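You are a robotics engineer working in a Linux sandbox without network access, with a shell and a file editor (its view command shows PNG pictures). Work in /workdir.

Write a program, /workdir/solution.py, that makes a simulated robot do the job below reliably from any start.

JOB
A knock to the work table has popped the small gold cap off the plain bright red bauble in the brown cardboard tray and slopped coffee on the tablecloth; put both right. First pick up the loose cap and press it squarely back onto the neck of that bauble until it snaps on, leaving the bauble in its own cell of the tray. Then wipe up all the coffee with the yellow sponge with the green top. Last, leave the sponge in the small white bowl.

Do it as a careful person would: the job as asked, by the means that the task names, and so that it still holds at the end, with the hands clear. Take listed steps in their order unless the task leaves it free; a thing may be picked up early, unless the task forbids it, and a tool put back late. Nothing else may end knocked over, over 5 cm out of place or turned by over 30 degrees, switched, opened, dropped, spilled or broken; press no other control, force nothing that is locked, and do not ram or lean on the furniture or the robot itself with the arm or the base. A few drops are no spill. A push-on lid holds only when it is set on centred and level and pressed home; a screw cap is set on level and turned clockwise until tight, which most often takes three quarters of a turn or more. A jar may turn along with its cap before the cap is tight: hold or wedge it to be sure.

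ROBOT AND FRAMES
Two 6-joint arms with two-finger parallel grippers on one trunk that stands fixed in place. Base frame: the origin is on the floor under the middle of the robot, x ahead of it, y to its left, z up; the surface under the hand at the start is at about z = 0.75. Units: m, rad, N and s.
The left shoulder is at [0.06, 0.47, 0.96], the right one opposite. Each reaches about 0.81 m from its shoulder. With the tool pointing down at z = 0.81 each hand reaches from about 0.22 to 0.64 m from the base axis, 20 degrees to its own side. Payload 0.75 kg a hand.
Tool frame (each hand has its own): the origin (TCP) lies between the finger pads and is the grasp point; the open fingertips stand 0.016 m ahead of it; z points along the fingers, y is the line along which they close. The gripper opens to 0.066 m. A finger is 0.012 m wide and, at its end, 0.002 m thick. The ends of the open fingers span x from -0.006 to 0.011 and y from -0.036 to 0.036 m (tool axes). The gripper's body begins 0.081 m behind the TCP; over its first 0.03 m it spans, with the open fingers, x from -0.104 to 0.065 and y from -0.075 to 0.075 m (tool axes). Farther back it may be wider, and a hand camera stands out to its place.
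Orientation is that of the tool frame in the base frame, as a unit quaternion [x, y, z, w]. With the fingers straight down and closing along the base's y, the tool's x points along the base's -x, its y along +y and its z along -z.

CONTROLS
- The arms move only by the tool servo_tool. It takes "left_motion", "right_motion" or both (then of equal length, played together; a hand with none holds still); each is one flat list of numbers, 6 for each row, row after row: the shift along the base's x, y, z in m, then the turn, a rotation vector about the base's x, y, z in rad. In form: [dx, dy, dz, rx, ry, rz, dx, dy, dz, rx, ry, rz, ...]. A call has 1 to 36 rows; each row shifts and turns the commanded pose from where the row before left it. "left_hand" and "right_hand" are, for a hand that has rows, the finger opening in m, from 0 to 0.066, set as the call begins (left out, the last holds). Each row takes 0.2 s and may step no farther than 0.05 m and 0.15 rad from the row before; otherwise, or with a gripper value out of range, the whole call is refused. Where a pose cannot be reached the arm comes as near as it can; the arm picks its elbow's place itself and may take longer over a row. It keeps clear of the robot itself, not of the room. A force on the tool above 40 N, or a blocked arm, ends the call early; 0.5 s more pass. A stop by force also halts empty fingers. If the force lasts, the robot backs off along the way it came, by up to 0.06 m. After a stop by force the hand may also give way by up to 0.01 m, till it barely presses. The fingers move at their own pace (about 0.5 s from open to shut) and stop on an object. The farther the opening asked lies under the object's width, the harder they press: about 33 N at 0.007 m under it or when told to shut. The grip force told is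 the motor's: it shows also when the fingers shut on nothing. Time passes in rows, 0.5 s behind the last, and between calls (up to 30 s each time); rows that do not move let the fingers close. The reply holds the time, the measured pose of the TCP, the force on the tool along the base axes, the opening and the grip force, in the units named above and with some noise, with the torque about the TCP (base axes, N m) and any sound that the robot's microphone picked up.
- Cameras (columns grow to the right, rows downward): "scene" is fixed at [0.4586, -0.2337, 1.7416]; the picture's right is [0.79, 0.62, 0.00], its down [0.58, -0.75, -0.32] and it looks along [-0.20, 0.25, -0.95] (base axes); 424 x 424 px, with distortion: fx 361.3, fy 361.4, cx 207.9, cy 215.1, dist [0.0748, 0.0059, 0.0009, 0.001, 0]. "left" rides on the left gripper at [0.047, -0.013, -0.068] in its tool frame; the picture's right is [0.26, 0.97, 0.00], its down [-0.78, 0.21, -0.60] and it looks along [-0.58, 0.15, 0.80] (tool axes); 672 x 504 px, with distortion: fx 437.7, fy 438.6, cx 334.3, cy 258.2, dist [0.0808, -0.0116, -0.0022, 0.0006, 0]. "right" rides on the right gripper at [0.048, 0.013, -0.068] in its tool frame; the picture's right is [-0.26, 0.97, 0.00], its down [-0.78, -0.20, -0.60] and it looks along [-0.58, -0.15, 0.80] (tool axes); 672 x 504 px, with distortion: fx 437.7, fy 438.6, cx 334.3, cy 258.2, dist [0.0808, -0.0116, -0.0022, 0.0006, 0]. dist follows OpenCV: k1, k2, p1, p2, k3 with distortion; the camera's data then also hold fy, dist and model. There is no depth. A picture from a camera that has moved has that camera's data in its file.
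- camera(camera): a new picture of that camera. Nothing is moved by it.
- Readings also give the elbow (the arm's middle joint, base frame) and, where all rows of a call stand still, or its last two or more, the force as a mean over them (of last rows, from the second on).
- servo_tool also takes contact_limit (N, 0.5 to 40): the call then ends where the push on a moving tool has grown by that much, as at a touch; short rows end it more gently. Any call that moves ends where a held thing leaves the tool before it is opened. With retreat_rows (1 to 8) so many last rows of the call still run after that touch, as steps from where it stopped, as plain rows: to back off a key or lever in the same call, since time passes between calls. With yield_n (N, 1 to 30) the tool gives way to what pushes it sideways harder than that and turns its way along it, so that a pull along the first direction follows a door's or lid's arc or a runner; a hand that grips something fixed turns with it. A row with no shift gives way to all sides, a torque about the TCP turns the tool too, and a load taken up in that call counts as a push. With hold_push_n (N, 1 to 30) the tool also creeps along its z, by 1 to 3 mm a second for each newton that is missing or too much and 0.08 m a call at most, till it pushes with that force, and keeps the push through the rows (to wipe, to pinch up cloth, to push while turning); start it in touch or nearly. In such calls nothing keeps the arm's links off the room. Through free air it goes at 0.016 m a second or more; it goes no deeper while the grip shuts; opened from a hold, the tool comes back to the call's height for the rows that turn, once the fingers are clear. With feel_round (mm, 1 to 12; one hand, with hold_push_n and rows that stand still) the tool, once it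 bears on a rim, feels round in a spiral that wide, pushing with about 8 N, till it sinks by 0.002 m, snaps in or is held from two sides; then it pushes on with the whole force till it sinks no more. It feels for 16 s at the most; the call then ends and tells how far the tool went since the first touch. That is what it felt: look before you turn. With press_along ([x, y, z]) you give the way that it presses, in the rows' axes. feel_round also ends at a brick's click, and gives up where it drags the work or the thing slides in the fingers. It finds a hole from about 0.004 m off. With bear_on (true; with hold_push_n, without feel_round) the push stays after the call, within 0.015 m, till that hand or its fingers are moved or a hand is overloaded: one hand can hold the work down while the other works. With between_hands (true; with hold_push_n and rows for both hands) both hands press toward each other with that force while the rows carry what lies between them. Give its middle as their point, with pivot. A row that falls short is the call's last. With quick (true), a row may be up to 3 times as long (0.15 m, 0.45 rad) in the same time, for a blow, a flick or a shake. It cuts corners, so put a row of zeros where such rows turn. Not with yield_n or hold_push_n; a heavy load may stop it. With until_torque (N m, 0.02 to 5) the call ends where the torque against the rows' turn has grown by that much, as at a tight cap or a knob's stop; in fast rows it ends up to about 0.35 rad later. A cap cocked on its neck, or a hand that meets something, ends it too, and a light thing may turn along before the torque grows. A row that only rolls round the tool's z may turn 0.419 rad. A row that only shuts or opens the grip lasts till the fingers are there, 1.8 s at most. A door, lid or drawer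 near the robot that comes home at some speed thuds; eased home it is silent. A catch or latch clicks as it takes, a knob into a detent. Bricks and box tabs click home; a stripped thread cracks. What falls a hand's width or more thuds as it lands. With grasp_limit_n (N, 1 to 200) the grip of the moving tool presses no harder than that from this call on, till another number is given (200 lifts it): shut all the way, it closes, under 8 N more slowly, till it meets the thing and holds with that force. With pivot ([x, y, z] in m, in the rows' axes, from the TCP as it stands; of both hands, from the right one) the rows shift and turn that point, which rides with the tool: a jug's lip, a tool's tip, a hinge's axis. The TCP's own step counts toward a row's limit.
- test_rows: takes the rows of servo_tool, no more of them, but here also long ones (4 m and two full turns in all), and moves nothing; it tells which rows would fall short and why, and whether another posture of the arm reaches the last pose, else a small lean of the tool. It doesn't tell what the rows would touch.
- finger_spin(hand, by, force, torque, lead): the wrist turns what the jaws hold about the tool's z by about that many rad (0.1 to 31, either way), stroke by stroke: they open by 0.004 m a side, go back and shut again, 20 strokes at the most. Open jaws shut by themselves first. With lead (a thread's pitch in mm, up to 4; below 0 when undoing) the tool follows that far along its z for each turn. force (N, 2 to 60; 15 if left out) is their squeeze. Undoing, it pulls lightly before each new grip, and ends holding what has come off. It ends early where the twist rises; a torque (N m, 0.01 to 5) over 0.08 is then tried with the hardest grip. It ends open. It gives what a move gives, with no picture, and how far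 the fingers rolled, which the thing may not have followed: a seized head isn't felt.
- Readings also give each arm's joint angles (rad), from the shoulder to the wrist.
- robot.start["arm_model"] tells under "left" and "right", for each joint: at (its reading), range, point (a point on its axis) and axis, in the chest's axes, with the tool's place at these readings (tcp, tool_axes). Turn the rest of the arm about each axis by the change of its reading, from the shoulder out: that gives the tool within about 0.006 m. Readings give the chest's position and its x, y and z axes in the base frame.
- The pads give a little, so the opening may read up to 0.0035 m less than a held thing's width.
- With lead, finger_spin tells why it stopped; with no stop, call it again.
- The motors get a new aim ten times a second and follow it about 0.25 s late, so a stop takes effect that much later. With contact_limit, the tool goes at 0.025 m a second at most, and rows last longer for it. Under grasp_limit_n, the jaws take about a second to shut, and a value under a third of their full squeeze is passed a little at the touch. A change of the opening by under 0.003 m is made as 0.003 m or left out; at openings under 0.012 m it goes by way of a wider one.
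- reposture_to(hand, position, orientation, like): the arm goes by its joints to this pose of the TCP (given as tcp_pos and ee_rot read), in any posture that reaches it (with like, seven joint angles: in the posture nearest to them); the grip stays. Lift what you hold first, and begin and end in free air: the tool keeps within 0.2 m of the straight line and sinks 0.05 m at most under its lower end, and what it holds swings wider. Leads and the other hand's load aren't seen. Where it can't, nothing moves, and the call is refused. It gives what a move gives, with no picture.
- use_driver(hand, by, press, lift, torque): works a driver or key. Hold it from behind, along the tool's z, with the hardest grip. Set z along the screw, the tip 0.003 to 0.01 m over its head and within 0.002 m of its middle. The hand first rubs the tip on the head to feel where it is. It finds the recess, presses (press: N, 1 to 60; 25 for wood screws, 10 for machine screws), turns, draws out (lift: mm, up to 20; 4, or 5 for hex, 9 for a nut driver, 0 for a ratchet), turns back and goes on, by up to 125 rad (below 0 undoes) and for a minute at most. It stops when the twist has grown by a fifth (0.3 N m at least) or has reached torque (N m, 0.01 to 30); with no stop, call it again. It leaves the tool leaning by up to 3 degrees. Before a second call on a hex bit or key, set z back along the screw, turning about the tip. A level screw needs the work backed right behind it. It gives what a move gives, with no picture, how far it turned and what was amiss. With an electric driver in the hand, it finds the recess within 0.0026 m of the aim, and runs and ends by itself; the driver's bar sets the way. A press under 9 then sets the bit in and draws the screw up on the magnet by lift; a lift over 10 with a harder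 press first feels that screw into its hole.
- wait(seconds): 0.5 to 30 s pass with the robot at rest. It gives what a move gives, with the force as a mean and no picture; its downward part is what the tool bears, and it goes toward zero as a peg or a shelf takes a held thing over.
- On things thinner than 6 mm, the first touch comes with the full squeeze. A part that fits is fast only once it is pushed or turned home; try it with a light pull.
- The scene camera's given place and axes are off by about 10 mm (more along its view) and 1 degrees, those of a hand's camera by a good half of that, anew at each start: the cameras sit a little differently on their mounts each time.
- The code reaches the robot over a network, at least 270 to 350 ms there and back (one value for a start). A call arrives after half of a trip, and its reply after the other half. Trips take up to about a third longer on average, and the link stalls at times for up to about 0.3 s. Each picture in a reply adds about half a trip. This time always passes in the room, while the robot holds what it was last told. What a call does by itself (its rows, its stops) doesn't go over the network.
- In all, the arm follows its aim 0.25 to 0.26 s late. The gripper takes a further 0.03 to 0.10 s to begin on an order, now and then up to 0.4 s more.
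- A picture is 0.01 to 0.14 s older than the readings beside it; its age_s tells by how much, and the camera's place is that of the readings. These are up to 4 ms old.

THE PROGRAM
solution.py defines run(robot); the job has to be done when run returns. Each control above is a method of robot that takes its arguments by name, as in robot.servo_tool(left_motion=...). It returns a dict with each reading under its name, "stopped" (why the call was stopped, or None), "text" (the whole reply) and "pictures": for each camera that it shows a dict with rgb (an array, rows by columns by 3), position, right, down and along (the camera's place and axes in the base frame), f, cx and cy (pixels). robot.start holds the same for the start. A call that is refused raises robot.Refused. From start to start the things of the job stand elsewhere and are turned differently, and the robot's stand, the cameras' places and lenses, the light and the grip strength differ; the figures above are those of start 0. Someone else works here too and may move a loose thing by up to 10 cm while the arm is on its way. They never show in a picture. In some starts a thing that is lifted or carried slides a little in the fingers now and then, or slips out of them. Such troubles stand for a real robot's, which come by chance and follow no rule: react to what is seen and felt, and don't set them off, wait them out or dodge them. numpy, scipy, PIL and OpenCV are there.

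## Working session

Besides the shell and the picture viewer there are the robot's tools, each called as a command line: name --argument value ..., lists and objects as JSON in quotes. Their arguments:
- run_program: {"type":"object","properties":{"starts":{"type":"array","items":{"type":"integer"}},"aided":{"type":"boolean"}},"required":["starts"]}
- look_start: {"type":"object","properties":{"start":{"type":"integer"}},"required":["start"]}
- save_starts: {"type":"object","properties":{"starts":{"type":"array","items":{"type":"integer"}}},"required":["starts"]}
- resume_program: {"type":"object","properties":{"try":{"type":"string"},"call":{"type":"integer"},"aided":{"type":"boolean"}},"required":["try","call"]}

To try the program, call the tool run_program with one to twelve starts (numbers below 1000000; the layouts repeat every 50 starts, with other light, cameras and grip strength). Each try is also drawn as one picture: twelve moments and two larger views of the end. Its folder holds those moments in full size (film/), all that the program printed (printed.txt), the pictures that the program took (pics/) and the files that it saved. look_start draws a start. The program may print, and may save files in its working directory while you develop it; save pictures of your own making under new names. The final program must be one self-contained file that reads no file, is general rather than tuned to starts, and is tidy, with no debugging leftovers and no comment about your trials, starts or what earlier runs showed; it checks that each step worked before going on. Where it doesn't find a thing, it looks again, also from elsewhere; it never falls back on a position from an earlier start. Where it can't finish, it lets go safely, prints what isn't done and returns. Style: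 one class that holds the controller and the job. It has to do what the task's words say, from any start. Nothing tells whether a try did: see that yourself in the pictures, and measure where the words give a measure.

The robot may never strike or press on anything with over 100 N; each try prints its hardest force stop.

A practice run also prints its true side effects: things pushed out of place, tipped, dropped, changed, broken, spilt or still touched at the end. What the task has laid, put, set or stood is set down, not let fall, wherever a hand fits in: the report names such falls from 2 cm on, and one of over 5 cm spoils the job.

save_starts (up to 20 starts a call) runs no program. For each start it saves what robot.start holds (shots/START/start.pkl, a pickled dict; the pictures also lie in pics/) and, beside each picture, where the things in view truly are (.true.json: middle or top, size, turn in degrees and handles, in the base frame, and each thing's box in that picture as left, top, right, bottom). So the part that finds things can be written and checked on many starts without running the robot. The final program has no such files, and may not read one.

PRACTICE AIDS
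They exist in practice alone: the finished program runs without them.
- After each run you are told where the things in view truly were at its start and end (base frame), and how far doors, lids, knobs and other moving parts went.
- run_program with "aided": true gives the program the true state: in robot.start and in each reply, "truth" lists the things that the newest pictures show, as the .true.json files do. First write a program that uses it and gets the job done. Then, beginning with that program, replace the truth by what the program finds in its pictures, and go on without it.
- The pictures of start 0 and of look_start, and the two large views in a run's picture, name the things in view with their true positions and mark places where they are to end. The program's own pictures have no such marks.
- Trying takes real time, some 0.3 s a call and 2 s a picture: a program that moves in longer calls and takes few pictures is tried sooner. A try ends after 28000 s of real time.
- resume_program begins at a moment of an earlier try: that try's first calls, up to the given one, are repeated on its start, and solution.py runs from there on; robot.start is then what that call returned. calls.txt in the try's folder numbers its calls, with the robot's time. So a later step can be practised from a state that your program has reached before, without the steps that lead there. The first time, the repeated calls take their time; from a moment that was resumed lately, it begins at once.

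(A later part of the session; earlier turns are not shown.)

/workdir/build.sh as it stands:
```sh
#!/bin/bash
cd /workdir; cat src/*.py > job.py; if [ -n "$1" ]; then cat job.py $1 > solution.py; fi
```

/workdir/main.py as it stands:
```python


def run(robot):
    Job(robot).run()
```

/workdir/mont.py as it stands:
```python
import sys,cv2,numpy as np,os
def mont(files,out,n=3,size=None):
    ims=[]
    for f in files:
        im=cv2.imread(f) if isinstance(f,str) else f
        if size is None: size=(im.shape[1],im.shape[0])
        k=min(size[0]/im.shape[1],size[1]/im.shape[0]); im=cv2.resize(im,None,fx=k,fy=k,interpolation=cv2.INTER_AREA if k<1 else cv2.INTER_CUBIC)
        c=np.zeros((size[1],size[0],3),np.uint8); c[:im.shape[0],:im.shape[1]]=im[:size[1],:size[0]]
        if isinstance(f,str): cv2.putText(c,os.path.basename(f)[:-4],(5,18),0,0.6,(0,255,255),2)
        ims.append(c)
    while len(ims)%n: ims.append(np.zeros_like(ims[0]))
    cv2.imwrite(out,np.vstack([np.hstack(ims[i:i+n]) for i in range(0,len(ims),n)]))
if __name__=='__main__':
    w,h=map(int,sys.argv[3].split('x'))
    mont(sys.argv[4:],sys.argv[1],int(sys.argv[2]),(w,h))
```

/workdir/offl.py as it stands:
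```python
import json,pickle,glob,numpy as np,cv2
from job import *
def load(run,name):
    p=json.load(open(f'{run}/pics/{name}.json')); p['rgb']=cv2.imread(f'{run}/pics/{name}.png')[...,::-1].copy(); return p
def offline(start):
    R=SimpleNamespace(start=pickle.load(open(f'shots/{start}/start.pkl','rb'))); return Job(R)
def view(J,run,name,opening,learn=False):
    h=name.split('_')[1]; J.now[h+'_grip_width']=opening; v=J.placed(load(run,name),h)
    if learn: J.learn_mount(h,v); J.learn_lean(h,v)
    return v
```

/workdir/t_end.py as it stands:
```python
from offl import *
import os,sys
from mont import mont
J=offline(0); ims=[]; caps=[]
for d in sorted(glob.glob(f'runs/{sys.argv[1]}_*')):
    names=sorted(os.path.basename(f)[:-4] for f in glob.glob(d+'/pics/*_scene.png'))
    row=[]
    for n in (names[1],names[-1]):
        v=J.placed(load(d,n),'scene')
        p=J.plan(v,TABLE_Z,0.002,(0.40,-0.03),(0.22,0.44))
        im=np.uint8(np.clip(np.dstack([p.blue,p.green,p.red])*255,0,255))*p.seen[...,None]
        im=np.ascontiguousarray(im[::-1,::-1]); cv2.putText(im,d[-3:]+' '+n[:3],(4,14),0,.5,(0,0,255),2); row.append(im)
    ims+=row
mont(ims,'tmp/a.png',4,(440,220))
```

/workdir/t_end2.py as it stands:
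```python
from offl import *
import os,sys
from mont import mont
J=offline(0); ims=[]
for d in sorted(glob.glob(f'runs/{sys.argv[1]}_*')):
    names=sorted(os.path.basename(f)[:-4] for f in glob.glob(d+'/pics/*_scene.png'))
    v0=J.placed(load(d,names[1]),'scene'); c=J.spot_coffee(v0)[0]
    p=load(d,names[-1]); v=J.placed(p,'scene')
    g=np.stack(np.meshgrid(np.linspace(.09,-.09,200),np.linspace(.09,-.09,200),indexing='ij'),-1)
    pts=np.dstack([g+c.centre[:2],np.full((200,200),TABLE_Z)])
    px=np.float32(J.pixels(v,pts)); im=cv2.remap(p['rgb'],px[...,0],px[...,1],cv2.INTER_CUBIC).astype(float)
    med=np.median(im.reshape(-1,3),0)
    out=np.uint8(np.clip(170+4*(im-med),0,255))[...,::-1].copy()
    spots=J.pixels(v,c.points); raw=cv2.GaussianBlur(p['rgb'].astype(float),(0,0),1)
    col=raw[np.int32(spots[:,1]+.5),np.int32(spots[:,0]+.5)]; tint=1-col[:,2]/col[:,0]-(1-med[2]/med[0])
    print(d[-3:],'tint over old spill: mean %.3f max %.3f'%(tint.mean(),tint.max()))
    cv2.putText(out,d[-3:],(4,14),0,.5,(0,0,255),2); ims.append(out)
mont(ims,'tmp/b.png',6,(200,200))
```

```bash
cd /workdir; grep -v "^t[0-9]*    \.\|look\|PUT" runs/120_start405/log.txt | cut -c1-130 | grep -v "find_vertical\|find_sponge\|spot_\|dents" | head -70; python3 t_end2.py 119; python3 t_end.py 119; ./build.sh main.py
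```

```text
t18 locate (view {centre=[413. -97. 750.] way=[   0. 1000.    0.] length=0.088 width=0.08 score=0.6194})
t24 scene_shift [12. -7.  0.]
t33 locate (view {centre=[ 445.3 -309.6  799. ] way=[1000.    0.    0.] length=0.0315 width=0.0195 score=0.9857})
t41 find_rim {centre=[ 453.3 -311.6  801. ] score=1.854}
t46 find_rim {centre=[ 453.3 -312.6  801. ] score=1.789}
t52 scene_shift [12. -7.  0.]
t52 > take_sponge (right)
t60 locate (view {centre=[ 305.5 -358.2  782. ] way=[ 110.4 -993.9    0. ] length=0.09454 width=0.06583 score=-0.003048})
t80 > leave_sponge (right 0.7814)
t85 clings True
t97 clings False
t116 > leave_sponge (right 0.7814)
t121 clings False
t132 > leave_sponge (right 0.7813)
t137 clings False
t149 > leave_sponge (right 0.7814)
t154 clings True
t166 clings False
t178 straddle True
t185 has_sponge True
t185 > wipe (right . . [12. -7.  0.])
t224 has_sponge True
t231 > take_sponge (right)
t231 has_sponge True
t231 > carry_to_bowl (right)
t245 rim_beneath False
t262 rim_beneath False
t262 > set_down (right [ 450.5 -304.   821.4])
t272 > leave_sponge (right 0.782)
t277 clings True
t288 clings False
t291 set_down [ 426. -429.  750.]
t303 locate (view {centre=[ 444.1 -309.2  799. ] way=[1000.    0.    0.] length=0.0315 width=0.0195 score=0.997})
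t312 find_rim {centre=[ 453.1 -311.2  801. ] score=1.891}
t317 find_rim {centre=[ 452.1 -312.2  801. ] score=1.714}
t323 scene_shift [ 13.1 -16.1   2. ]
t323 > take_sponge (right)
t331 locate (view {centre=[ 417. -447.  782.] way=[1000.    0.    0.] length=0.092 width=0.064 score=-0.001281})
t355 > leave_sponge (right 0.7825)
t360 clings False
t374 straddle True
t376 !! stopped in row 3 (right hand): the held thing left the tool; the commanded pose is now the measured one
t381 has_sponge True
t381 > carry_to_bowl (right)
t384 !! stopped in row 9 (right hand): the held thing left the tool; the commanded pose is now the measured one
t397 rim_beneath True
t397 carry_to_bowl ([ 452.1 -312.2  810. ] .)
t397 has_sponge True
t397 > put_sponge [ 452.1 -312.2  801. ]
t410 !! stopped in row 1 (right hand): the held thing left the tool; the commanded pose is now the measured one
t420 > leave_sponge (right 0.833)
t426 clings False
t426 > tuck_in (right)
t430 tuck_in True
t430 > bowl_is_filled ()
t435 bowl_is_filled True
418 tint over old spill: mean -0.001 max 0.008
419 tint over old spill: mean -0.003 max 0.008
420 tint over old spill: mean -0.004 max 0.005
421 tint over old spill: mean 0.000 max 0.008
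422 tint over old spill: mean 0.002 max 0.012
423 tint over old spill: mean 0.001 max 0.008
424 tint over old spill: mean -0.001 max 0.010
425 tint over old spill: mean -0.002 max 0.004
426 tint over old spill: mean -0.009 max 0.008
427 tint over old spill: mean -0.002 max 0.009
428 tint over old spill: mean -0.003 max 0.005
429 tint over old spill: mean -0.003 max 0.005
```

View /workdir/tmp/a.png

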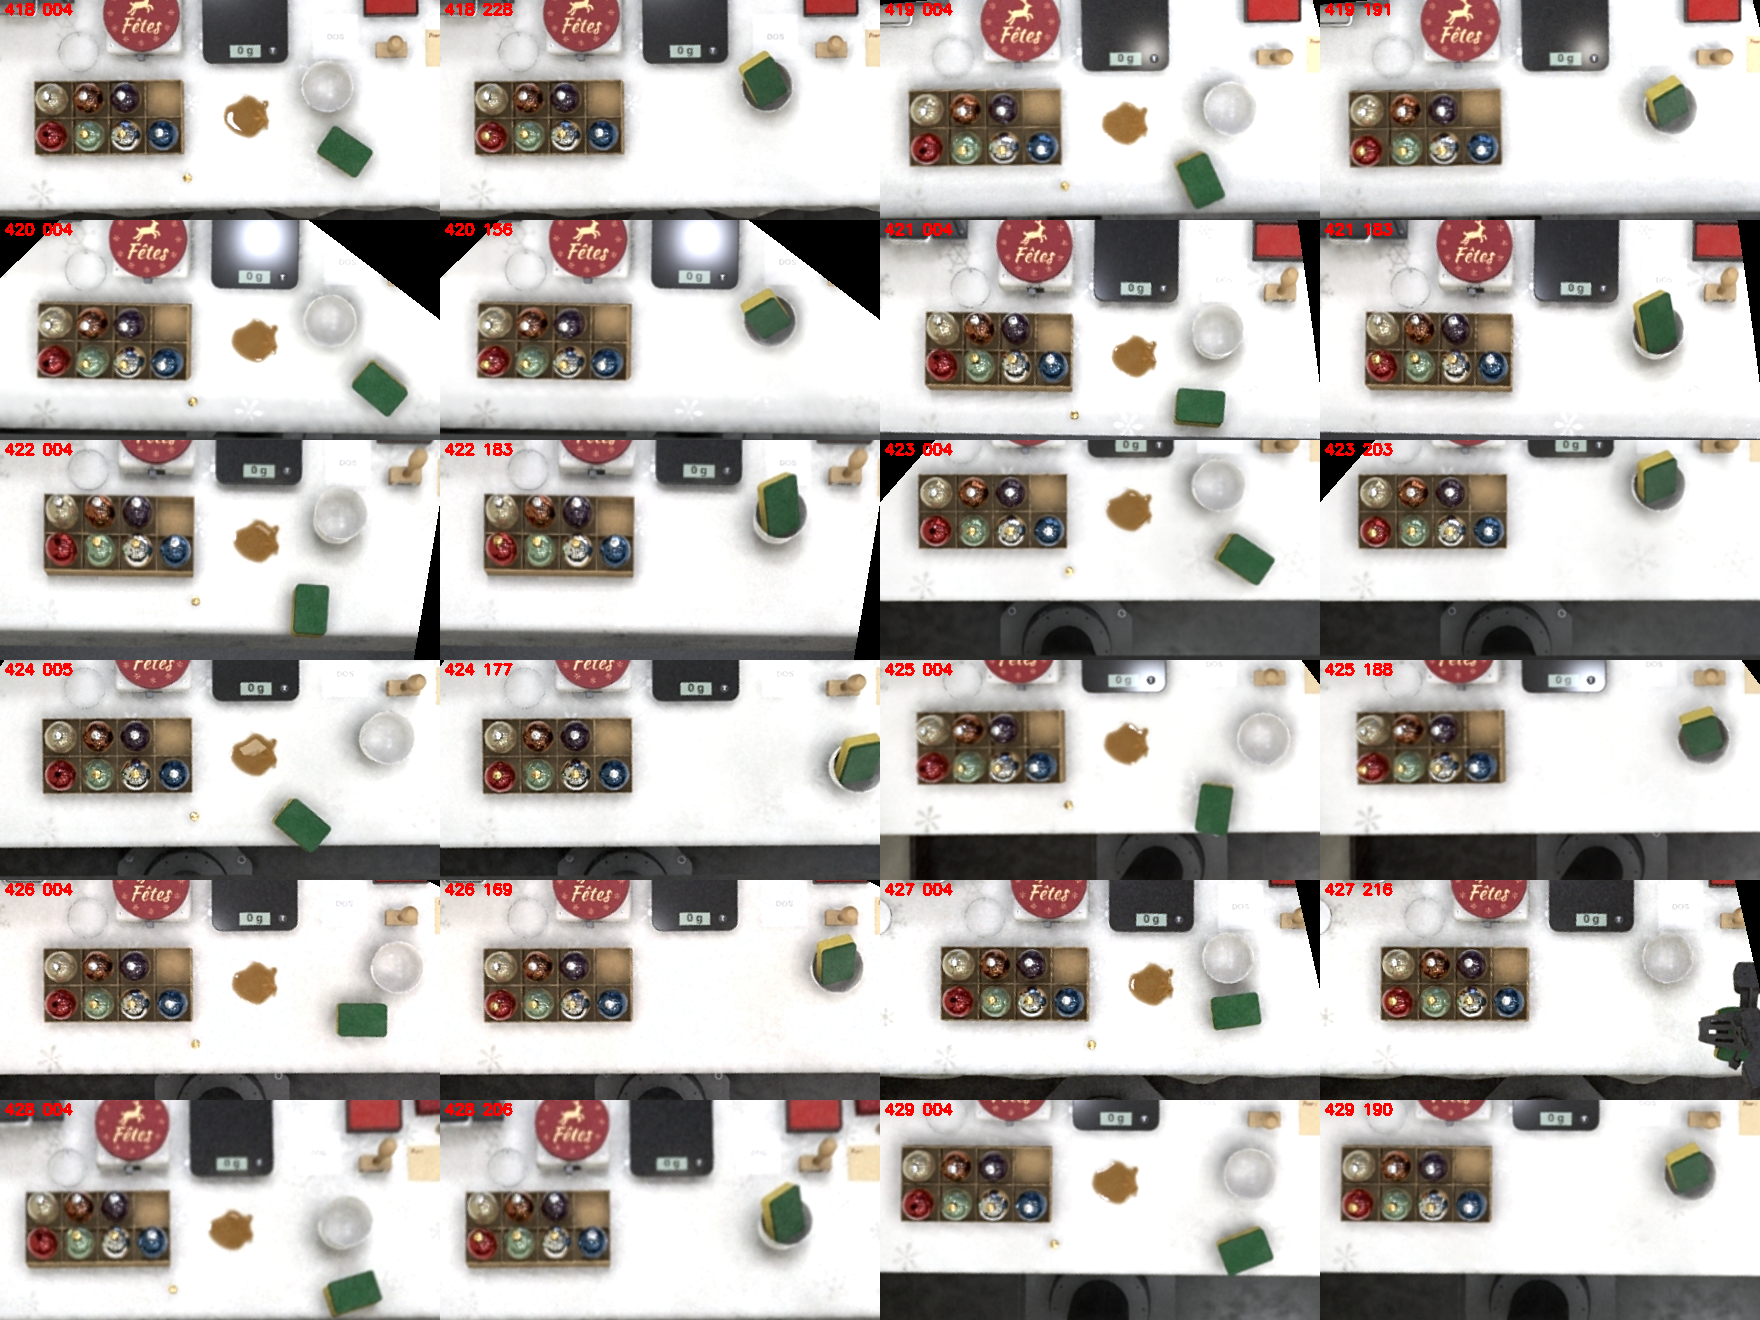

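```bash
cd /workdir; ./build.sh main.py; cp solution.py final_v9.py; awk 'length>120{print FILENAME": "FNR}' solution.py; grep -c "Dev\|truth" solution.py
```

```text
0
```

run_program --starts '[430,431,432,433,434,435,436,437,438,439,440,441]'

```text
start 430: the program ran to its end; ended at 301 s after 129 calls; force stops 0; side effects: none; picture: runs/121_start430/film.png
truly, at the start (base frame, m): plain bauble middle [0.374, 0.278, 0.786], turned -90.0 degrees; sponge middle [0.263, -0.237, 0.766]; weighing bowl middle [0.459, -0.277, 0.774], turned -24.0 degrees; bauble cap middle [0.374, 0.134, 0.823], turned -90.0 degrees; bauble cap middle [0.374, 0.062, 0.823], turned -90.0 degrees; bauble cap middle [0.374, 0.206, 0.823], turned -90.0 degrees; plain bauble middle [0.374, 0.134, 0.786], turned -90.0 degrees; bauble cap middle [0.446, 0.134, 0.823], turned -90.0 degrees; plain bauble middle [0.374, 0.062, 0.786], turned -90.0 degrees; plain bauble middle [0.374, 0.206, 0.786], turned -90.0 degrees; bauble cap middle [0.446, 0.206, 0.823], turned -90.0 degrees; kitchen scale tare button middle [0.539, -0.155, 0.769], slid to -0.0 (shut 0.0, open 0.002); plain bauble middle [0.446, 0.134, 0.786], turned -90.0 degrees; bauble cap middle [0.446, 0.278, 0.823], turned -90.0 degrees; plain bauble middle [0.446, 0.206, 0.786], turned -90.0 degrees; bauble tray middle [0.41, 0.17, 0.764], turned -90.0 degrees
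truly, at the end (base frame, m): plain bauble middle [0.374, 0.278, 0.786], turned -90.0 degrees; sponge middle [0.471, -0.271, 0.8]; weighing bowl middle [0.459, -0.277, 0.774], turned -24.0 degrees; bauble cap middle [0.374, 0.278, 0.823], turned -90.0 degrees; bauble cap middle [0.446, 0.278, 0.823], turned -90.0 degrees; bauble cap middle [0.374, 0.206, 0.823], turned -90.0 degrees; plain bauble middle [0.446, 0.278, 0.786], turned -90.0 degrees; rubber stamp middle [0.54, -0.39, 0.789], turned -90.0 degrees; plain bauble middle [0.374, 0.206, 0.786], turned -90.0 degrees; gift card middle [0.545, -0.51, 0.75], turned -90.0 degrees; bauble cap middle [0.446, 0.206, 0.823], turned -90.0 degrees; plain bauble middle [0.446, 0.206, 0.786], turned -90.0 degrees; engraver switch middle [0.634, 0.287, 0.95], slid to 0.0 (shut 0.0, open 0.014)
truly, parts that move: kitchen scale tare button slides from 0 (shut) to 2 (open) mm: -0 at the start, -0 to -0 on the way, -0 at the end; turntable switch slides from 0 (shut) to 14 (open) mm: 0 at the start, 0 to 0 on the way, 0 at the end; turntable plate turns from 0 (shut) to 360 (open) degrees: 0 at the start, 0 to 0 on the way, 0 at the end; cash box lid turns from 0 (shut) to 105 (open) degrees: -0 at the start, -0 to -0 on the way, -0 at the end; engraver switch slides from 0 (shut) to 14 (open) mm: 0 at the start, 0 to 0 on the way, 0 at the end
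Done: cap on, coffee wiped up, sponge in the bowl.

start 431: the program ran to its end; ended at 341 s after 149 calls; force stops 0; side effects: none; picture: runs/121_start431/film.png
truly, at the start (base frame, m): plain bauble middle [0.374, 0.278, 0.786], turned -90.0 degrees; sponge middle [0.297, -0.286, 0.766]; weighing bowl middle [0.456, -0.283, 0.774], turned -7.0 degrees; bauble cap middle [0.374, 0.134, 0.823], turned -90.0 degrees; bauble cap middle [0.374, 0.062, 0.823], turned -90.0 degrees; bauble cap middle [0.374, 0.206, 0.823], turned -90.0 degrees; bauble cap middle [0.29, 0.02, 0.759], turned -90.0 degrees; plain bauble middle [0.374, 0.062, 0.786], turned -90.0 degrees; plain bauble middle [0.374, 0.134, 0.786], turned -90.0 degrees; bauble cap middle [0.446, 0.134, 0.823], turned -90.0 degrees; bauble cap middle [0.446, 0.206, 0.823], turned -90.0 degrees; plain bauble middle [0.374, 0.206, 0.786], turned -90.0 degrees; kitchen scale tare button middle [0.539, -0.155, 0.769], slid to -0.0 (shut 0.0, open 0.002); plain bauble middle [0.446, 0.134, 0.786], turned -90.0 degrees; bauble cap middle [0.446, 0.278, 0.823], turned -90.0 degrees; bauble tray middle [0.41, 0.17, 0.764], turned -90.0 degrees
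truly, at the end (base frame, m): plain bauble middle [0.373, 0.278, 0.786], turned -90.0 degrees; sponge middle [0.469, -0.279, 0.8]; weighing bowl middle [0.456, -0.283, 0.774], turned -7.0 degrees; bauble cap middle [0.371, 0.278, 0.823], turned -91.0 degrees; bauble cap middle [0.446, 0.278, 0.823], turned -90.0 degrees; bauble cap middle [0.374, 0.206, 0.823], turned -90.0 degrees; plain bauble middle [0.446, 0.278, 0.786], turned -90.0 degrees; rubber stamp middle [0.54, -0.39, 0.789], turned -90.0 degrees; plain bauble middle [0.374, 0.206, 0.786], turned -90.0 degrees; white print blank middle [0.545, 0.46, 0.751], turned -90.0 degrees; bauble cap middle [0.446, 0.206, 0.823], turned -90.0 degrees; gift card middle [0.545, -0.51, 0.75], turned -90.0 degrees; cash box key middle [0.52, -0.723, 0.79], turned to 0.0 degrees (shut 0.0, open 90.0); plain bauble middle [0.446, 0.206, 0.786], turned -90.0 degrees; engraver switch middle [0.634, 0.287, 0.95], slid to 0.0 (shut 0.0, open 0.014); bauble cap middle [0.374, 0.134, 0.823], turned -90.0 degrees
truly, parts that move: kitchen scale tare button slides from 0 (shut) to 2 (open) mm: -0 at the start, -0 to -0 on the way, -0 at the end; engraver switch slides from 0 (shut) to 14 (open) mm: 0 at the start, 0 to 0 on the way, 0 at the end; heat press switch slides from 0 (shut) to 14 (open) mm: 0 at the start, 0 to 0 on the way, 0 at the end; turntable switch slides from 0 (shut) to 14 (open) mm: 0 at the start, 0 to 0 on the way, 0 at the end; turntable plate turns from 0 (shut) to 360 (open) degrees: 0 at the start, 0 to 0 on the way, 0 at the end; cash box key turns from 0 (shut) to 90 (open) degrees: 0 at the start, 0 to 0 on the way, 0 at the end; cash box lid turns from 0 (shut) to 105 (open) degrees: -0 at the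 start, -0 to -0 on the way, -0 at the end
Done: cap on, coffee wiped up, sponge in the bowl.

start 432: the program ran to its end; ended at 311 s after 139 calls; force stops 0; side effects: none; picture: runs/121_start432/film.png
truly, at the start (base frame, m): plain bauble middle [0.374, 0.278, 0.786], turned -90.0 degrees; sponge middle [0.273, -0.125, 0.766]; weighing bowl middle [0.442, -0.259, 0.774], turned 3.0 degrees; bauble cap middle [0.374, 0.134, 0.823], turned -90.0 degrees; bauble cap middle [0.374, 0.206, 0.823], turned -90.0 degrees; bauble cap middle [0.374, 0.062, 0.823], turned -90.0 degrees; bauble cap middle [0.446, 0.134, 0.823], turned -90.0 degrees; bauble cap middle [0.446, 0.206, 0.823], turned -90.0 degrees; plain bauble middle [0.374, 0.134, 0.786], turned -90.0 degrees; plain bauble middle [0.374, 0.206, 0.786], turned -90.0 degrees; plain bauble middle [0.374, 0.062, 0.786], turned -90.0 degrees; plain bauble middle [0.446, 0.134, 0.786], turned -90.0 degrees; bauble cap middle [0.446, 0.278, 0.823], turned -90.0 degrees; plain bauble middle [0.446, 0.206, 0.786], turned -90.0 degrees; bauble tray middle [0.41, 0.17, 0.764], turned -90.0 degrees; bauble cap middle [0.29, 0.02, 0.759], turned -90.0 degrees
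truly, at the end (base frame, m): plain bauble middle [0.373, 0.279, 0.786], turned -90.0 degrees; sponge middle [0.454, -0.253, 0.8]; weighing bowl middle [0.442, -0.259, 0.774], turned 3.0 degrees; bauble cap middle [0.371, 0.279, 0.823], turned -90.0 degrees; bauble cap middle [0.446, 0.278, 0.823], turned -90.0 degrees; bauble cap middle [0.374, 0.206, 0.823], turned -90.0 degrees; plain bauble middle [0.446, 0.278, 0.786], turned -90.0 degrees; rubber stamp middle [0.54, -0.39, 0.789], turned -90.0 degrees; plain bauble middle [0.374, 0.206, 0.786], turned -90.0 degrees; white print blank middle [0.545, 0.46, 0.751], turned -90.0 degrees; bauble cap middle [0.446, 0.206, 0.823], turned -90.0 degrees; gift card middle [0.545, -0.51, 0.75], turned -90.0 degrees; cash box key middle [0.52, -0.723, 0.79], turned to 0.0 degrees (shut 0.0, open 90.0); plain bauble middle [0.446, 0.206, 0.786], turned -90.0 degrees; engraver switch middle [0.634, 0.287, 0.95], slid to 0.0 (shut 0.0, open 0.014); bauble cap middle [0.374, 0.134, 0.823], turned -90.0 degrees
truly, parts that move: kitchen scale tare button slides from 0 (shut) to 2 (open) mm: -0 at the start, -0 to -0 on the way, -0 at the end; turntable switch slides from 0 (shut) to 14 (open) mm: 0 at the start, 0 to 0 on the way, 0 at the end; engraver switch slides from 0 (shut) to 14 (open) mm: 0 at the start, 0 to 0 on the way, 0 at the end; heat press switch slides from 0 (shut) to 14 (open) mm: 0 at the start, 0 to 0 on the way, 0 at the end; turntable plate turns from 0 (shut) to 360 (open) degrees: 0 at the start, 0 to 0 on the way, 0 at the end; cash box lid turns from 0 (shut) to 105 (open) degrees: -0 at the start, -0 to -0 on the way, -0 at the end; cash box key turns from 0 (shut) to 90 (open) degrees: 0 at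 the start, 0 to 0 on the way, 0 at the end
Done: cap on, coffee wiped up, sponge in the bowl.

start 433: the program ran to its end; ended at 720 s after 350 calls; force stops 0; side effects: none; picture: runs/121_start433/film.png
truly, at the start (base frame, m): plain bauble middle [0.374, 0.328, 0.786], turned -90.0 degrees; sponge middle [0.317, -0.2, 0.766]; weighing bowl middle [0.474, -0.233, 0.774], turned 89.0 degrees; bauble cap middle [0.374, 0.184, 0.823], turned -90.0 degrees; bauble cap middle [0.374, 0.112, 0.823], turned -90.0 degrees; bauble cap middle [0.374, 0.256, 0.823], turned -90.0 degrees; bauble cap middle [0.446, 0.184, 0.823], turned -90.0 degrees; plain bauble middle [0.374, 0.184, 0.786], turned -90.0 degrees; plain bauble middle [0.374, 0.112, 0.786], turned -90.0 degrees; bauble cap middle [0.446, 0.256, 0.823], turned -90.0 degrees; plain bauble middle [0.374, 0.256, 0.786], turned -90.0 degrees; plain bauble middle [0.446, 0.184, 0.786], turned -90.0 degrees; bauble cap middle [0.29, 0.07, 0.759], turned -90.0 degrees; plain bauble middle [0.446, 0.256, 0.786], turned -90.0 degrees; bauble cap middle [0.446, 0.328, 0.823], turned -90.0 degrees; bauble tray middle [0.41, 0.22, 0.764], turned -90.0 degrees
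truly, at the end (base frame, m): plain bauble middle [0.375, 0.327, 0.786], turned -88.0 degrees; sponge middle [0.486, -0.226, 0.8]; weighing bowl middle [0.474, -0.233, 0.774], turned 89.0 degrees; bauble cap middle [0.376, 0.327, 0.823], turned -82.0 degrees; bauble cap middle [0.446, 0.328, 0.823], turned -90.0 degrees; bauble cap middle [0.374, 0.256, 0.823], turned -90.0 degrees; plain bauble middle [0.446, 0.328, 0.786], turned -90.0 degrees; plain bauble middle [0.374, 0.256, 0.786], turned -90.0 degrees; bauble cap middle [0.446, 0.256, 0.823], turned -90.0 degrees; plain bauble middle [0.446, 0.256, 0.786], turned -90.0 degrees; bauble cap middle [0.374, 0.184, 0.823], turned -90.0 degrees; cash box key middle [0.52, -0.673, 0.79], turned to 0.0 degrees (shut 0.0, open 90.0); gift card middle [0.545, -0.46, 0.75], turned -90.0 degrees; rubber stamp middle [0.54, -0.34, 0.789], turned -90.0 degrees; plain bauble middle [0.374, 0.184, 0.786], turned -90.0 degrees; bauble tray middle [0.41, 0.22, 0.764], turned -90.0 degrees
truly, parts that move: kitchen scale tare button slides from 0 (shut) to 2 (open) mm: -0 at the start, -0 to -0 on the way, -0 at the end; cash box lid turns from 0 (shut) to 105 (open) degrees: -0 at the start, -0 to -0 on the way, -0 at the end; turntable switch slides from 0 (shut) to 14 (open) mm: 0 at the start, 0 to 0 on the way, 0 at the end; turntable plate turns from 0 (shut) to 360 (open) degrees: 0 at the start, 0 to 0 on the way, 0 at the end; cash box key turns from 0 (shut) to 90 (open) degrees: 0 at the start, 0 to 0 on the way, 0 at the end
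Done: cap on, coffee wiped up, sponge in the bowl.

start 434: the program ran to its end; ended at 353 s after 163 calls; force stops 0; side effects: none; picture: runs/121_start434/film.png
truly, at the start (base frame, m): plain bauble middle [0.374, 0.278, 0.786], turned -90.0 degrees; sponge middle [0.284, -0.365, 0.766]; weighing bowl middle [0.459, -0.317, 0.774], turned -86.0 degrees; bauble cap middle [0.374, 0.134, 0.823], turned -90.0 degrees; bauble cap middle [0.374, 0.206, 0.823], turned -90.0 degrees; bauble cap middle [0.374, 0.062, 0.823], turned -90.0 degrees; bauble cap middle [0.446, 0.134, 0.823], turned -90.0 degrees; bauble cap middle [0.446, 0.206, 0.823], turned -90.0 degrees; plain bauble middle [0.374, 0.134, 0.786], turned -90.0 degrees; plain bauble middle [0.374, 0.206, 0.786], turned -90.0 degrees; plain bauble middle [0.374, 0.062, 0.786], turned -90.0 degrees; plain bauble middle [0.446, 0.134, 0.786], turned -90.0 degrees; kitchen scale tare button middle [0.539, -0.155, 0.769], slid to -0.0 (shut 0.0, open 0.002); bauble cap middle [0.446, 0.278, 0.823], turned -90.0 degrees; plain bauble middle [0.446, 0.206, 0.786], turned -90.0 degrees; bauble tray middle [0.41, 0.17, 0.764], turned -90.0 degrees
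truly, at the end (base frame, m): plain bauble middle [0.373, 0.279, 0.786], turned -90.0 degrees; sponge middle [0.473, -0.31, 0.8]; weighing bowl middle [0.459, -0.317, 0.774], turned -86.0 degrees; bauble cap middle [0.372, 0.28, 0.823], turned -90.0 degrees; bauble cap middle [0.446, 0.278, 0.823], turned -90.0 degrees; bauble cap middle [0.374, 0.206, 0.823], turned -90.0 degrees; plain bauble middle [0.446, 0.278, 0.786], turned -90.0 degrees; rubber stamp middle [0.54, -0.39, 0.789], turned -90.0 degrees; plain bauble middle [0.374, 0.206, 0.786], turned -90.0 degrees; white print blank middle [0.545, 0.46, 0.751], turned -90.0 degrees; gift card middle [0.545, -0.51, 0.75], turned -90.0 degrees; bauble cap middle [0.446, 0.206, 0.823], turned -90.0 degrees; cash box key middle [0.52, -0.723, 0.79], turned to 0.0 degrees (shut 0.0, open 90.0); plain bauble middle [0.446, 0.206, 0.786], turned -90.0 degrees; engraver switch middle [0.634, 0.287, 0.95], slid to 0.0 (shut 0.0, open 0.014)
truly, parts that move: kitchen scale tare button slides from 0 (shut) to 2 (open) mm: -0 at the start, -0 to -0 on the way, -0 at the end; cash box key turns from 0 (shut) to 90 (open) degrees: 0 at the start, 0 to 0 on the way, 0 at the end; engraver switch slides from 0 (shut) to 14 (open) mm: 0 at the start, 0 to 0 on the way, 0 at the end; turntable switch slides from 0 (shut) to 14 (open) mm: 0 at the start, 0 to 0 on the way, 0 at the end; turntable plate turns from 0 (shut) to 360 (open) degrees: 0 at the start, 0 to 0 on the way, 0 at the end; cash box lid turns from 0 (shut) to 105 (open) degrees: -0 at the start, -0 to -0 on the way, -0 at the end
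Done: cap on, coffee wiped up, sponge in the bowl.

start 435: the program ran to its end; ended at 368 s after 166 calls; force stops 0; side effects: none; picture: runs/121_start435/film.png
truly, at the start (base frame, m): plain bauble middle [0.374, 0.278, 0.786], turned -90.0 degrees; sponge middle [0.331, -0.382, 0.766]; weighing bowl middle [0.473, -0.296, 0.774], turned -90.0 degrees; bauble cap middle [0.374, 0.134, 0.823], turned -90.0 degrees; bauble cap middle [0.374, 0.062, 0.823], turned -90.0 degrees; bauble cap middle [0.374, 0.206, 0.823], turned -90.0 degrees; plain bauble middle [0.374, 0.134, 0.786], turned -90.0 degrees; plain bauble middle [0.374, 0.062, 0.786], turned -90.0 degrees; bauble cap middle [0.446, 0.134, 0.823], turned -90.0 degrees; plain bauble middle [0.374, 0.206, 0.786], turned -90.0 degrees; bauble cap middle [0.29, 0.02, 0.759], turned -90.0 degrees; bauble cap middle [0.446, 0.206, 0.823], turned -90.0 degrees; plain bauble middle [0.446, 0.134, 0.786], turned -90.0 degrees; bauble tray middle [0.41, 0.17, 0.764], turned -90.0 degrees; plain bauble middle [0.446, 0.206, 0.786], turned -90.0 degrees; bauble cap middle [0.446, 0.278, 0.823], turned -90.0 degrees
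truly, at the end (base frame, m): plain bauble middle [0.375, 0.279, 0.786], turned -90.0 degrees; sponge middle [0.486, -0.292, 0.8]; weighing bowl middle [0.473, -0.296, 0.774], turned -90.0 degrees; bauble cap middle [0.375, 0.28, 0.823], turned -90.0 degrees; bauble cap middle [0.446, 0.278, 0.823], turned -90.0 degrees; bauble cap middle [0.374, 0.206, 0.823], turned -90.0 degrees; heat press switch middle [0.534, 0.577, 0.771], slid to 0.0 (shut 0.0, open 0.014); plain bauble middle [0.446, 0.278, 0.786], turned -90.0 degrees; rubber stamp middle [0.54, -0.39, 0.789], turned -90.0 degrees; gift card middle [0.545, -0.51, 0.75], turned -90.0 degrees; white print blank middle [0.545, 0.46, 0.751], turned -90.0 degrees; plain bauble middle [0.374, 0.206, 0.786], turned -90.0 degrees; bauble cap middle [0.446, 0.206, 0.823], turned -90.0 degrees; cash box key middle [0.52, -0.723, 0.79], turned to 0.0 degrees (shut 0.0, open 90.0); plain bauble middle [0.446, 0.206, 0.786], turned -90.0 degrees
truly, parts that move: heat press switch slides from 0 (shut) to 14 (open) mm: 0 at the start, 0 to 0 on the way, 0 at the end; turntable switch slides from 0 (shut) to 14 (open) mm: 0 at the start, 0 to 0 on the way, 0 at the end; kitchen scale tare button slides from 0 (shut) to 2 (open) mm: -0 at the start, -0 to -0 on the way, -0 at the end; turntable plate turns from 0 (shut) to 360 (open) degrees: 0 at the start, 0 to 0 on the way, 0 at the end; cash box lid turns from 0 (shut) to 105 (open) degrees: -0 at the start, -0 to -0 on the way, -0 at the end; cash box key turns from 0 (shut) to 90 (open) degrees: 0 at the start, 0 to 0 on the way, 0 at the end
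Done: cap on, coffee wiped up, sponge in the bowl.

start 436: the program ran to its end; ended at 351 s after 154 calls; force stops 0; side effects: none; picture: runs/121_start436/film.png
truly, at the start (base frame, m): plain bauble middle [0.324, 0.278, 0.786], turned -90.0 degrees; sponge middle [0.254, -0.352, 0.766]; weighing bowl middle [0.393, -0.268, 0.774], turned -142.0 degrees; bauble cap middle [0.324, 0.134, 0.823], turned -90.0 degrees; bauble cap middle [0.396, 0.134, 0.823], turned -90.0 degrees; bauble cap middle [0.324, 0.206, 0.823], turned -90.0 degrees; bauble cap middle [0.324, 0.062, 0.823], turned -90.0 degrees; bauble cap middle [0.396, 0.206, 0.823], turned -90.0 degrees; plain bauble middle [0.324, 0.134, 0.786], turned -90.0 degrees; plain bauble middle [0.396, 0.134, 0.786], turned -90.0 degrees; plain bauble middle [0.324, 0.206, 0.786], turned -90.0 degrees; plain bauble middle [0.324, 0.062, 0.786], turned -90.0 degrees; bauble cap middle [0.396, 0.278, 0.823], turned -90.0 degrees; plain bauble middle [0.396, 0.206, 0.786], turned -90.0 degrees; bauble tray middle [0.36, 0.17, 0.764], turned -90.0 degrees; kitchen scale tare button middle [0.489, -0.155, 0.769], slid to -0.0 (shut 0.0, open 0.002)
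truly, at the end (base frame, m): plain bauble middle [0.323, 0.279, 0.786], turned -90.0 degrees; sponge middle [0.404, -0.259, 0.801]; weighing bowl middle [0.393, -0.268, 0.774], turned -142.0 degrees; bauble cap middle [0.323, 0.279, 0.823], turned -89.0 degrees; bauble cap middle [0.396, 0.278, 0.823], turned -90.0 degrees; plain bauble middle [0.396, 0.278, 0.786], turned -90.0 degrees; rubber stamp middle [0.49, -0.39, 0.789], turned -90.0 degrees; bauble cap middle [0.324, 0.206, 0.823], turned -90.0 degrees; white print blank middle [0.495, 0.46, 0.751], turned -90.0 degrees; gift card middle [0.495, -0.51, 0.75], turned -90.0 degrees; bauble cap middle [0.396, 0.206, 0.823], turned -90.0 degrees; plain bauble middle [0.324, 0.206, 0.786], turned -90.0 degrees; engraver switch middle [0.584, 0.287, 0.95], slid to 0.0 (shut 0.0, open 0.014); start key middle [0.63, 0.34, 0.987], slid to -0.0 (shut 0.0, open 0.002); plain bauble middle [0.396, 0.206, 0.786], turned -90.0 degrees; coin middle [0.565, -0.53, 0.751], turned -90.0 degrees
truly, parts that move: kitchen scale tare button slides from 0 (shut) to 2 (open) mm: -0 at the start, -0 to -0 on the way, -0 at the end; heat press switch slides from 0 (shut) to 14 (open) mm: 0 at the start, 0 to 0 on the way, 0 at the end; cash box key turns from 0 (shut) to 90 (open) degrees: 0 at the start, 0 to 0 on the way, 0 at the end; engraver switch slides from 0 (shut) to 14 (open) mm: 0 at the start, 0 to 0 on the way, 0 at the end; start key slides from 0 (shut) to 2 (open) mm: -0 at the start, -0 to -0 on the way, -0 at the end; cash box lid turns from 0 (shut) to 105 (open) degrees: -0 at the start, -0 to -0 on the way, -0 at the end; turntable switch slides from 0 (shut) to 14 (open) mm: 0 at the start, 0 to 0 on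 the way, 0 at the end; turntable plate turns from 0 (shut) to 360 (open) degrees: 0 at the start, 0 to 0 on the way, 0 at the end
Done: cap on, coffee wiped up, sponge in the bowl.

start 437: the program ran to its end; ended at 547 s after 259 calls; force stops 0; side effects: none; picture: runs/121_start437/film.png
truly, at the start (base frame, m): plain bauble middle [0.324, 0.278, 0.786], turned -90.0 degrees; sponge middle [0.28, -0.212, 0.766]; weighing bowl middle [0.316, -0.322, 0.774], turned 2.0 degrees; bauble cap middle [0.396, 0.206, 0.823], turned -90.0 degrees; bauble cap middle [0.324, 0.206, 0.823], turned -90.0 degrees; bauble cap middle [0.396, 0.134, 0.823], turned -90.0 degrees; bauble cap middle [0.324, 0.134, 0.823], turned -90.0 degrees; bauble cap middle [0.396, 0.278, 0.823], turned -90.0 degrees; plain bauble middle [0.396, 0.206, 0.786], turned -90.0 degrees; plain bauble middle [0.324, 0.206, 0.786], turned -90.0 degrees; plain bauble middle [0.396, 0.134, 0.786], turned -90.0 degrees; bauble cap middle [0.324, 0.062, 0.823], turned -90.0 degrees; plain bauble middle [0.324, 0.134, 0.786], turned -90.0 degrees; plain bauble middle [0.396, 0.278, 0.786], turned -90.0 degrees; bauble tray middle [0.36, 0.17, 0.764], turned -90.0 degrees; plain bauble middle [0.324, 0.062, 0.786], turned -90.0 degrees
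truly, at the end (base frame, m): plain bauble middle [0.318, 0.283, 0.786], turned -77.0 degrees; sponge middle [0.275, -0.347, 0.8]; weighing bowl middle [0.263, -0.352, 0.774], turned 3.0 degrees; bauble cap middle [0.318, 0.284, 0.823], turned -75.0 degrees; bauble cap middle [0.396, 0.278, 0.823], turned -90.0 degrees; plain bauble middle [0.395, 0.278, 0.786], turned -90.0 degrees; rubber stamp middle [0.49, -0.39, 0.789], turned -90.0 degrees; bauble cap middle [0.324, 0.206, 0.823], turned -90.0 degrees; gift card middle [0.495, -0.51, 0.75], turned -90.0 degrees; white print blank middle [0.495, 0.46, 0.751], turned -90.0 degrees; bauble cap middle [0.396, 0.206, 0.823], turned -90.0 degrees; plain bauble middle [0.323, 0.206, 0.786], turned -90.0 degrees; plain bauble middle [0.395, 0.206, 0.786], turned -90.0 degrees; cash box lid middle [0.549, -0.725, 0.826], turned to -0.0 degrees (shut 0.0, open 105.0); coin middle [0.565, -0.53, 0.751], turned -90.0 degrees; coin middle [0.56, -0.57, 0.751], turned -90.0 degrees
truly, parts that move: kitchen scale tare button slides from 0 (shut) to 2 (open) mm: -0 at the start, -0 to -0 on the way, -0 at the end; cash box lid turns from 0 (shut) to 105 (open) degrees: -0 at the start, -0 to -0 on the way, -0 at the end; heat press switch slides from 0 (shut) to 14 (open) mm: 0 at the start, 0 to 0 on the way, 0 at the end; turntable switch slides from 0 (shut) to 14 (open) mm: 0 at the start, 0 to 0 on the way, 0 at the end; turntable plate turns from 0 (shut) to 360 (open) degrees: 0 at the start, 0 to 0 on the way, 0 at the end
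Done: cap on, coffee wiped up, sponge in the bowl.

start 438: the program ran to its end; ended at 407 s after 184 calls; force stops 0; side effects: none; picture: runs/121_start438/film.png
truly, at the start (base frame, m): plain bauble middle [0.374, 0.278, 0.786], turned -90.0 degrees; sponge middle [0.3, -0.349, 0.766]; weighing bowl middle [0.442, -0.301, 0.774], turned 99.0 degrees; bauble cap middle [0.374, 0.062, 0.823], turned -90.0 degrees; bauble cap middle [0.374, 0.134, 0.823], turned -90.0 degrees; bauble cap middle [0.446, 0.134, 0.823], turned -90.0 degrees; plain bauble middle [0.374, 0.062, 0.786], turned -90.0 degrees; bauble cap middle [0.374, 0.206, 0.823], turned -90.0 degrees; plain bauble middle [0.374, 0.134, 0.786], turned -90.0 degrees; bauble cap middle [0.446, 0.206, 0.823], turned -90.0 degrees; plain bauble middle [0.446, 0.134, 0.786], turned -90.0 degrees; plain bauble middle [0.374, 0.206, 0.786], turned -90.0 degrees; bauble cap middle [0.29, 0.02, 0.759], turned -90.0 degrees; bauble tray middle [0.41, 0.17, 0.764], turned -90.0 degrees; plain bauble middle [0.446, 0.206, 0.786], turned -90.0 degrees; bauble cap middle [0.446, 0.278, 0.823], turned -90.0 degrees
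truly, at the end (base frame, m): plain bauble middle [0.374, 0.278, 0.786], turned -90.0 degrees; sponge middle [0.455, -0.296, 0.8]; weighing bowl middle [0.442, -0.301, 0.774], turned 99.0 degrees; bauble cap middle [0.374, 0.278, 0.823], turned -89.0 degrees; bauble cap middle [0.446, 0.278, 0.823], turned -90.0 degrees; bauble cap middle [0.374, 0.206, 0.823], turned -90.0 degrees; plain bauble middle [0.446, 0.278, 0.786], turned -90.0 degrees; rubber stamp middle [0.54, -0.39, 0.789], turned -90.0 degrees; plain bauble middle [0.374, 0.206, 0.786], turned -90.0 degrees; white print blank middle [0.545, 0.46, 0.751], turned -90.0 degrees; gift card middle [0.545, -0.51, 0.75], turned -90.0 degrees; bauble cap middle [0.446, 0.206, 0.823], turned -90.0 degrees; cash box key middle [0.52, -0.723, 0.79], turned to 0.0 degrees (shut 0.0, open 90.0); plain bauble middle [0.446, 0.206, 0.786], turned -90.0 degrees
truly, parts that move: kitchen scale tare button slides from 0 (shut) to 2 (open) mm: -0 at the start, -0 to -0 on the way, -0 at the end; turntable switch slides from 0 (shut) to 14 (open) mm: 0 at the start, 0 to 0 on the way, 0 at the end; turntable plate turns from 0 (shut) to 360 (open) degrees: 0 at the start, 0 to 0 on the way, 0 at the end; cash box key turns from 0 (shut) to 90 (open) degrees: 0 at the start, 0 to 0 on the way, 0 at the end; cash box lid turns from 0 (shut) to 105 (open) degrees: -0 at the start, -0 to -0 on the way, -0 at the end
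Done: cap on, coffee wiped up, sponge in the bowl.

start 439: the program ran to its end; ended at 1075 s after 504 calls; force stops 0; side effects: none; picture: runs/121_start439/film.png
truly, at the start (base frame, m): plain bauble middle [0.374, 0.278, 0.786], turned -90.0 degrees; sponge middle [0.277, -0.375, 0.766]; weighing bowl middle [0.437, -0.38, 0.774], turned -128.0 degrees; bauble cap middle [0.374, 0.062, 0.823], turned -90.0 degrees; bauble cap middle [0.374, 0.134, 0.823], turned -90.0 degrees; bauble cap middle [0.374, 0.206, 0.823], turned -90.0 degrees; plain bauble middle [0.374, 0.062, 0.786], turned -90.0 degrees; plain bauble middle [0.374, 0.134, 0.786], turned -90.0 degrees; bauble cap middle [0.446, 0.134, 0.823], turned -90.0 degrees; bauble cap middle [0.29, 0.02, 0.759], turned -90.0 degrees; plain bauble middle [0.374, 0.206, 0.786], turned -90.0 degrees; bauble cap middle [0.446, 0.206, 0.823], turned -90.0 degrees; plain bauble middle [0.446, 0.134, 0.786], turned -90.0 degrees; bauble tray middle [0.41, 0.17, 0.764], turned -90.0 degrees; plain bauble middle [0.446, 0.206, 0.786], turned -90.0 degrees; bauble cap middle [0.446, 0.278, 0.823], turned -90.0 degrees
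truly, at the end (base frame, m): plain bauble middle [0.37, 0.266, 0.786], turned -82.0 degrees; sponge middle [0.486, -0.357, 0.8]; weighing bowl middle [0.473, -0.362, 0.774], turned -135.0 degrees; bauble cap middle [0.371, 0.266, 0.823], turned 98.0 degrees; bauble cap middle [0.445, 0.267, 0.823], turned -90.0 degrees; heat press switch middle [0.534, 0.577, 0.771], slid to 0.0 (shut 0.0, open 0.014); bauble cap middle [0.374, 0.195, 0.823], turned -90.0 degrees; plain bauble middle [0.445, 0.267, 0.786], turned -90.0 degrees; rubber stamp middle [0.54, -0.39, 0.789], turned -90.0 degrees; gift card middle [0.545, -0.51, 0.75], turned -90.0 degrees; white print blank middle [0.545, 0.46, 0.751], turned -90.0 degrees; plain bauble middle [0.374, 0.195, 0.786], turned -90.0 degrees; bauble cap middle [0.446, 0.195, 0.823], turned -90.0 degrees; cash box key middle [0.52, -0.723, 0.79], turned to 0.0 degrees (shut 0.0, open 90.0); engraver switch middle [0.634, 0.287, 0.95], slid to 0.0 (shut 0.0, open 0.014)
truly, parts that move: kitchen scale tare button slides from 0 (shut) to 2 (open) mm: -0 at the start, -0 to -0 on the way, -0 at the end; heat press switch slides from 0 (shut) to 14 (open) mm: 0 at the start, 0 to 0 on the way, 0 at the end; cash box key turns from 0 (shut) to 90 (open) degrees: 0 at the start, 0 to 0 on the way, 0 at the end; engraver switch slides from 0 (shut) to 14 (open) mm: 0 at the start, 0 to 0 on the way, 0 at the end; turntable switch slides from 0 (shut) to 14 (open) mm: 0 at the start, 0 to 0 on the way, 0 at the end; turntable plate turns from 0 (shut) to 360 (open) degrees: 0 at the start, 0 to 0 on the way, 0 at the end; cash box lid turns from 0 (shut) to 105 (open) degrees: -0 at the start, -0 to -0 on the way, -0 at the end
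Done: cap on, coffee wiped up, sponge in the bowl.

start 440: the program ran to its end; ended at 410 s after 177 calls; force stops 0; side effects: none; picture: runs/121_start440/film.png
truly, at the start (base frame, m): plain bauble middle [0.324, 0.328, 0.786], turned -90.0 degrees; sponge middle [0.329, -0.324, 0.766]; weighing bowl middle [0.367, -0.184, 0.774], turned -122.0 degrees; bauble cap middle [0.396, 0.184, 0.823], turned -90.0 degrees; bauble cap middle [0.324, 0.184, 0.823], turned -90.0 degrees; bauble cap middle [0.396, 0.256, 0.823], turned -90.0 degrees; bauble cap middle [0.324, 0.256, 0.823], turned -90.0 degrees; bauble cap middle [0.324, 0.112, 0.823], turned -90.0 degrees; bauble cap middle [0.396, 0.328, 0.823], turned -90.0 degrees; plain bauble middle [0.396, 0.184, 0.786], turned -90.0 degrees; plain bauble middle [0.324, 0.184, 0.786], turned -90.0 degrees; plain bauble middle [0.396, 0.256, 0.786], turned -90.0 degrees; plain bauble middle [0.324, 0.256, 0.786], turned -90.0 degrees; plain bauble middle [0.324, 0.112, 0.786], turned -90.0 degrees; bauble tray middle [0.36, 0.22, 0.764], turned -90.0 degrees; engraver switch middle [0.584, 0.337, 0.95], slid to 0.0 (shut 0.0, open 0.014)
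truly, at the end (base frame, m): plain bauble middle [0.325, 0.329, 0.786], turned -90.0 degrees; sponge middle [0.386, -0.173, 0.8]; weighing bowl middle [0.374, -0.181, 0.774], turned -132.0 degrees; bauble cap middle [0.326, 0.33, 0.823], turned -90.0 degrees; bauble cap middle [0.396, 0.328, 0.823], turned -90.0 degrees; bauble cap middle [0.324, 0.256, 0.823], turned -90.0 degrees; plain bauble middle [0.396, 0.328, 0.786], turned -90.0 degrees; bauble cap middle [0.396, 0.256, 0.823], turned -90.0 degrees; plain bauble middle [0.324, 0.256, 0.786], turned -90.0 degrees; engraver switch middle [0.584, 0.337, 0.95], slid to 0.0 (shut 0.0, open 0.014); heat press switch middle [0.484, 0.627, 0.771], slid to 0.0 (shut 0.0, open 0.014); white print blank middle [0.495, 0.51, 0.751], turned -90.0 degrees; plain bauble middle [0.396, 0.256, 0.786], turned -90.0 degrees; gift card middle [0.495, -0.46, 0.75], turned -90.0 degrees; rubber stamp middle [0.49, -0.34, 0.789], turned -90.0 degrees; bauble cap middle [0.324, 0.184, 0.823], turned -90.0 degrees
truly, parts that move: engraver switch slides from 0 (shut) to 14 (open) mm: 0 at the start, 0 to 0 on the way, 0 at the end; kitchen scale tare button slides from 0 (shut) to 2 (open) mm: -0 at the start, -0 to -0 on the way, -0 at the end; heat press switch slides from 0 (shut) to 14 (open) mm: 0 at the start, 0 to 0 on the way, 0 at the end; turntable switch slides from 0 (shut) to 14 (open) mm: 0 at the start, 0 to 0 on the way, 0 at the end; turntable plate turns from 0 (shut) to 360 (open) degrees: 0 at the start, 0 to 0 on the way, 0 at the end; cash box lid turns from 0 (shut) to 105 (open) degrees: -0 at the start, -0 to -0 on the way, -0 at the end
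Done: cap on, coffee wiped up, sponge in the bowl.

start 441: the program ran to its end; ended at 313 s after 132 calls; force stops 0; side effects: none; picture: runs/121_start441/film.png
truly, at the start (base frame, m): plain bauble middle [0.424, 0.278, 0.786], turned -90.0 degrees; sponge middle [0.332, -0.201, 0.766]; weighing bowl middle [0.489, -0.249, 0.774], turned 91.0 degrees; bauble cap middle [0.424, 0.134, 0.823], turned -90.0 degrees; bauble cap middle [0.424, 0.062, 0.823], turned -90.0 degrees; bauble cap middle [0.424, 0.206, 0.823], turned -90.0 degrees; plain bauble middle [0.424, 0.134, 0.786], turned -90.0 degrees; bauble cap middle [0.496, 0.134, 0.823], turned -90.0 degrees; plain bauble middle [0.424, 0.062, 0.786], turned -90.0 degrees; plain bauble middle [0.424, 0.206, 0.786], turned -90.0 degrees; bauble cap middle [0.496, 0.206, 0.823], turned -90.0 degrees; bauble cap middle [0.34, 0.02, 0.759], turned -90.0 degrees; plain bauble middle [0.496, 0.134, 0.786], turned -90.0 degrees; bauble tray middle [0.46, 0.17, 0.764], turned -90.0 degrees; plain bauble middle [0.496, 0.206, 0.786], turned -90.0 degrees; bauble cap middle [0.496, 0.278, 0.823], turned -90.0 degrees
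truly, at the end (base frame, m): plain bauble middle [0.424, 0.279, 0.786], turned -90.0 degrees; sponge middle [0.503, -0.242, 0.8]; weighing bowl middle [0.489, -0.249, 0.774], turned 91.0 degrees; bauble cap middle [0.424, 0.281, 0.823], turned -90.0 degrees; bauble cap middle [0.496, 0.278, 0.823], turned -90.0 degrees; bauble cap middle [0.424, 0.206, 0.823], turned -90.0 degrees; plain bauble middle [0.496, 0.278, 0.786], turned -90.0 degrees; plain bauble middle [0.424, 0.206, 0.786], turned -90.0 degrees; rubber stamp middle [0.59, -0.39, 0.789], turned -90.0 degrees
truly, parts that move: kitchen scale tare button slides from 0 (shut) to 2 (open) mm: -0 at the start, -0 to -0 on the way, -0 at the end; turntable switch slides from 0 (shut) to 14 (open) mm: 0 at the start, 0 to 0 on the way, 0 at the end; turntable plate turns from 0 (shut) to 360 (open) degrees: 0 at the start, 0 to 0 on the way, 0 at the end; cash box key turns from 0 (shut) to 90 (open) degrees: 0 at the start, 0 to 0 on the way, 0 at the end; cash box lid turns from 0 (shut) to 105 (open) degrees: -0 at the start, -0 to -0 on the way, -0 at the end
Done: cap on, coffee wiped up, sponge in the bowl.
```

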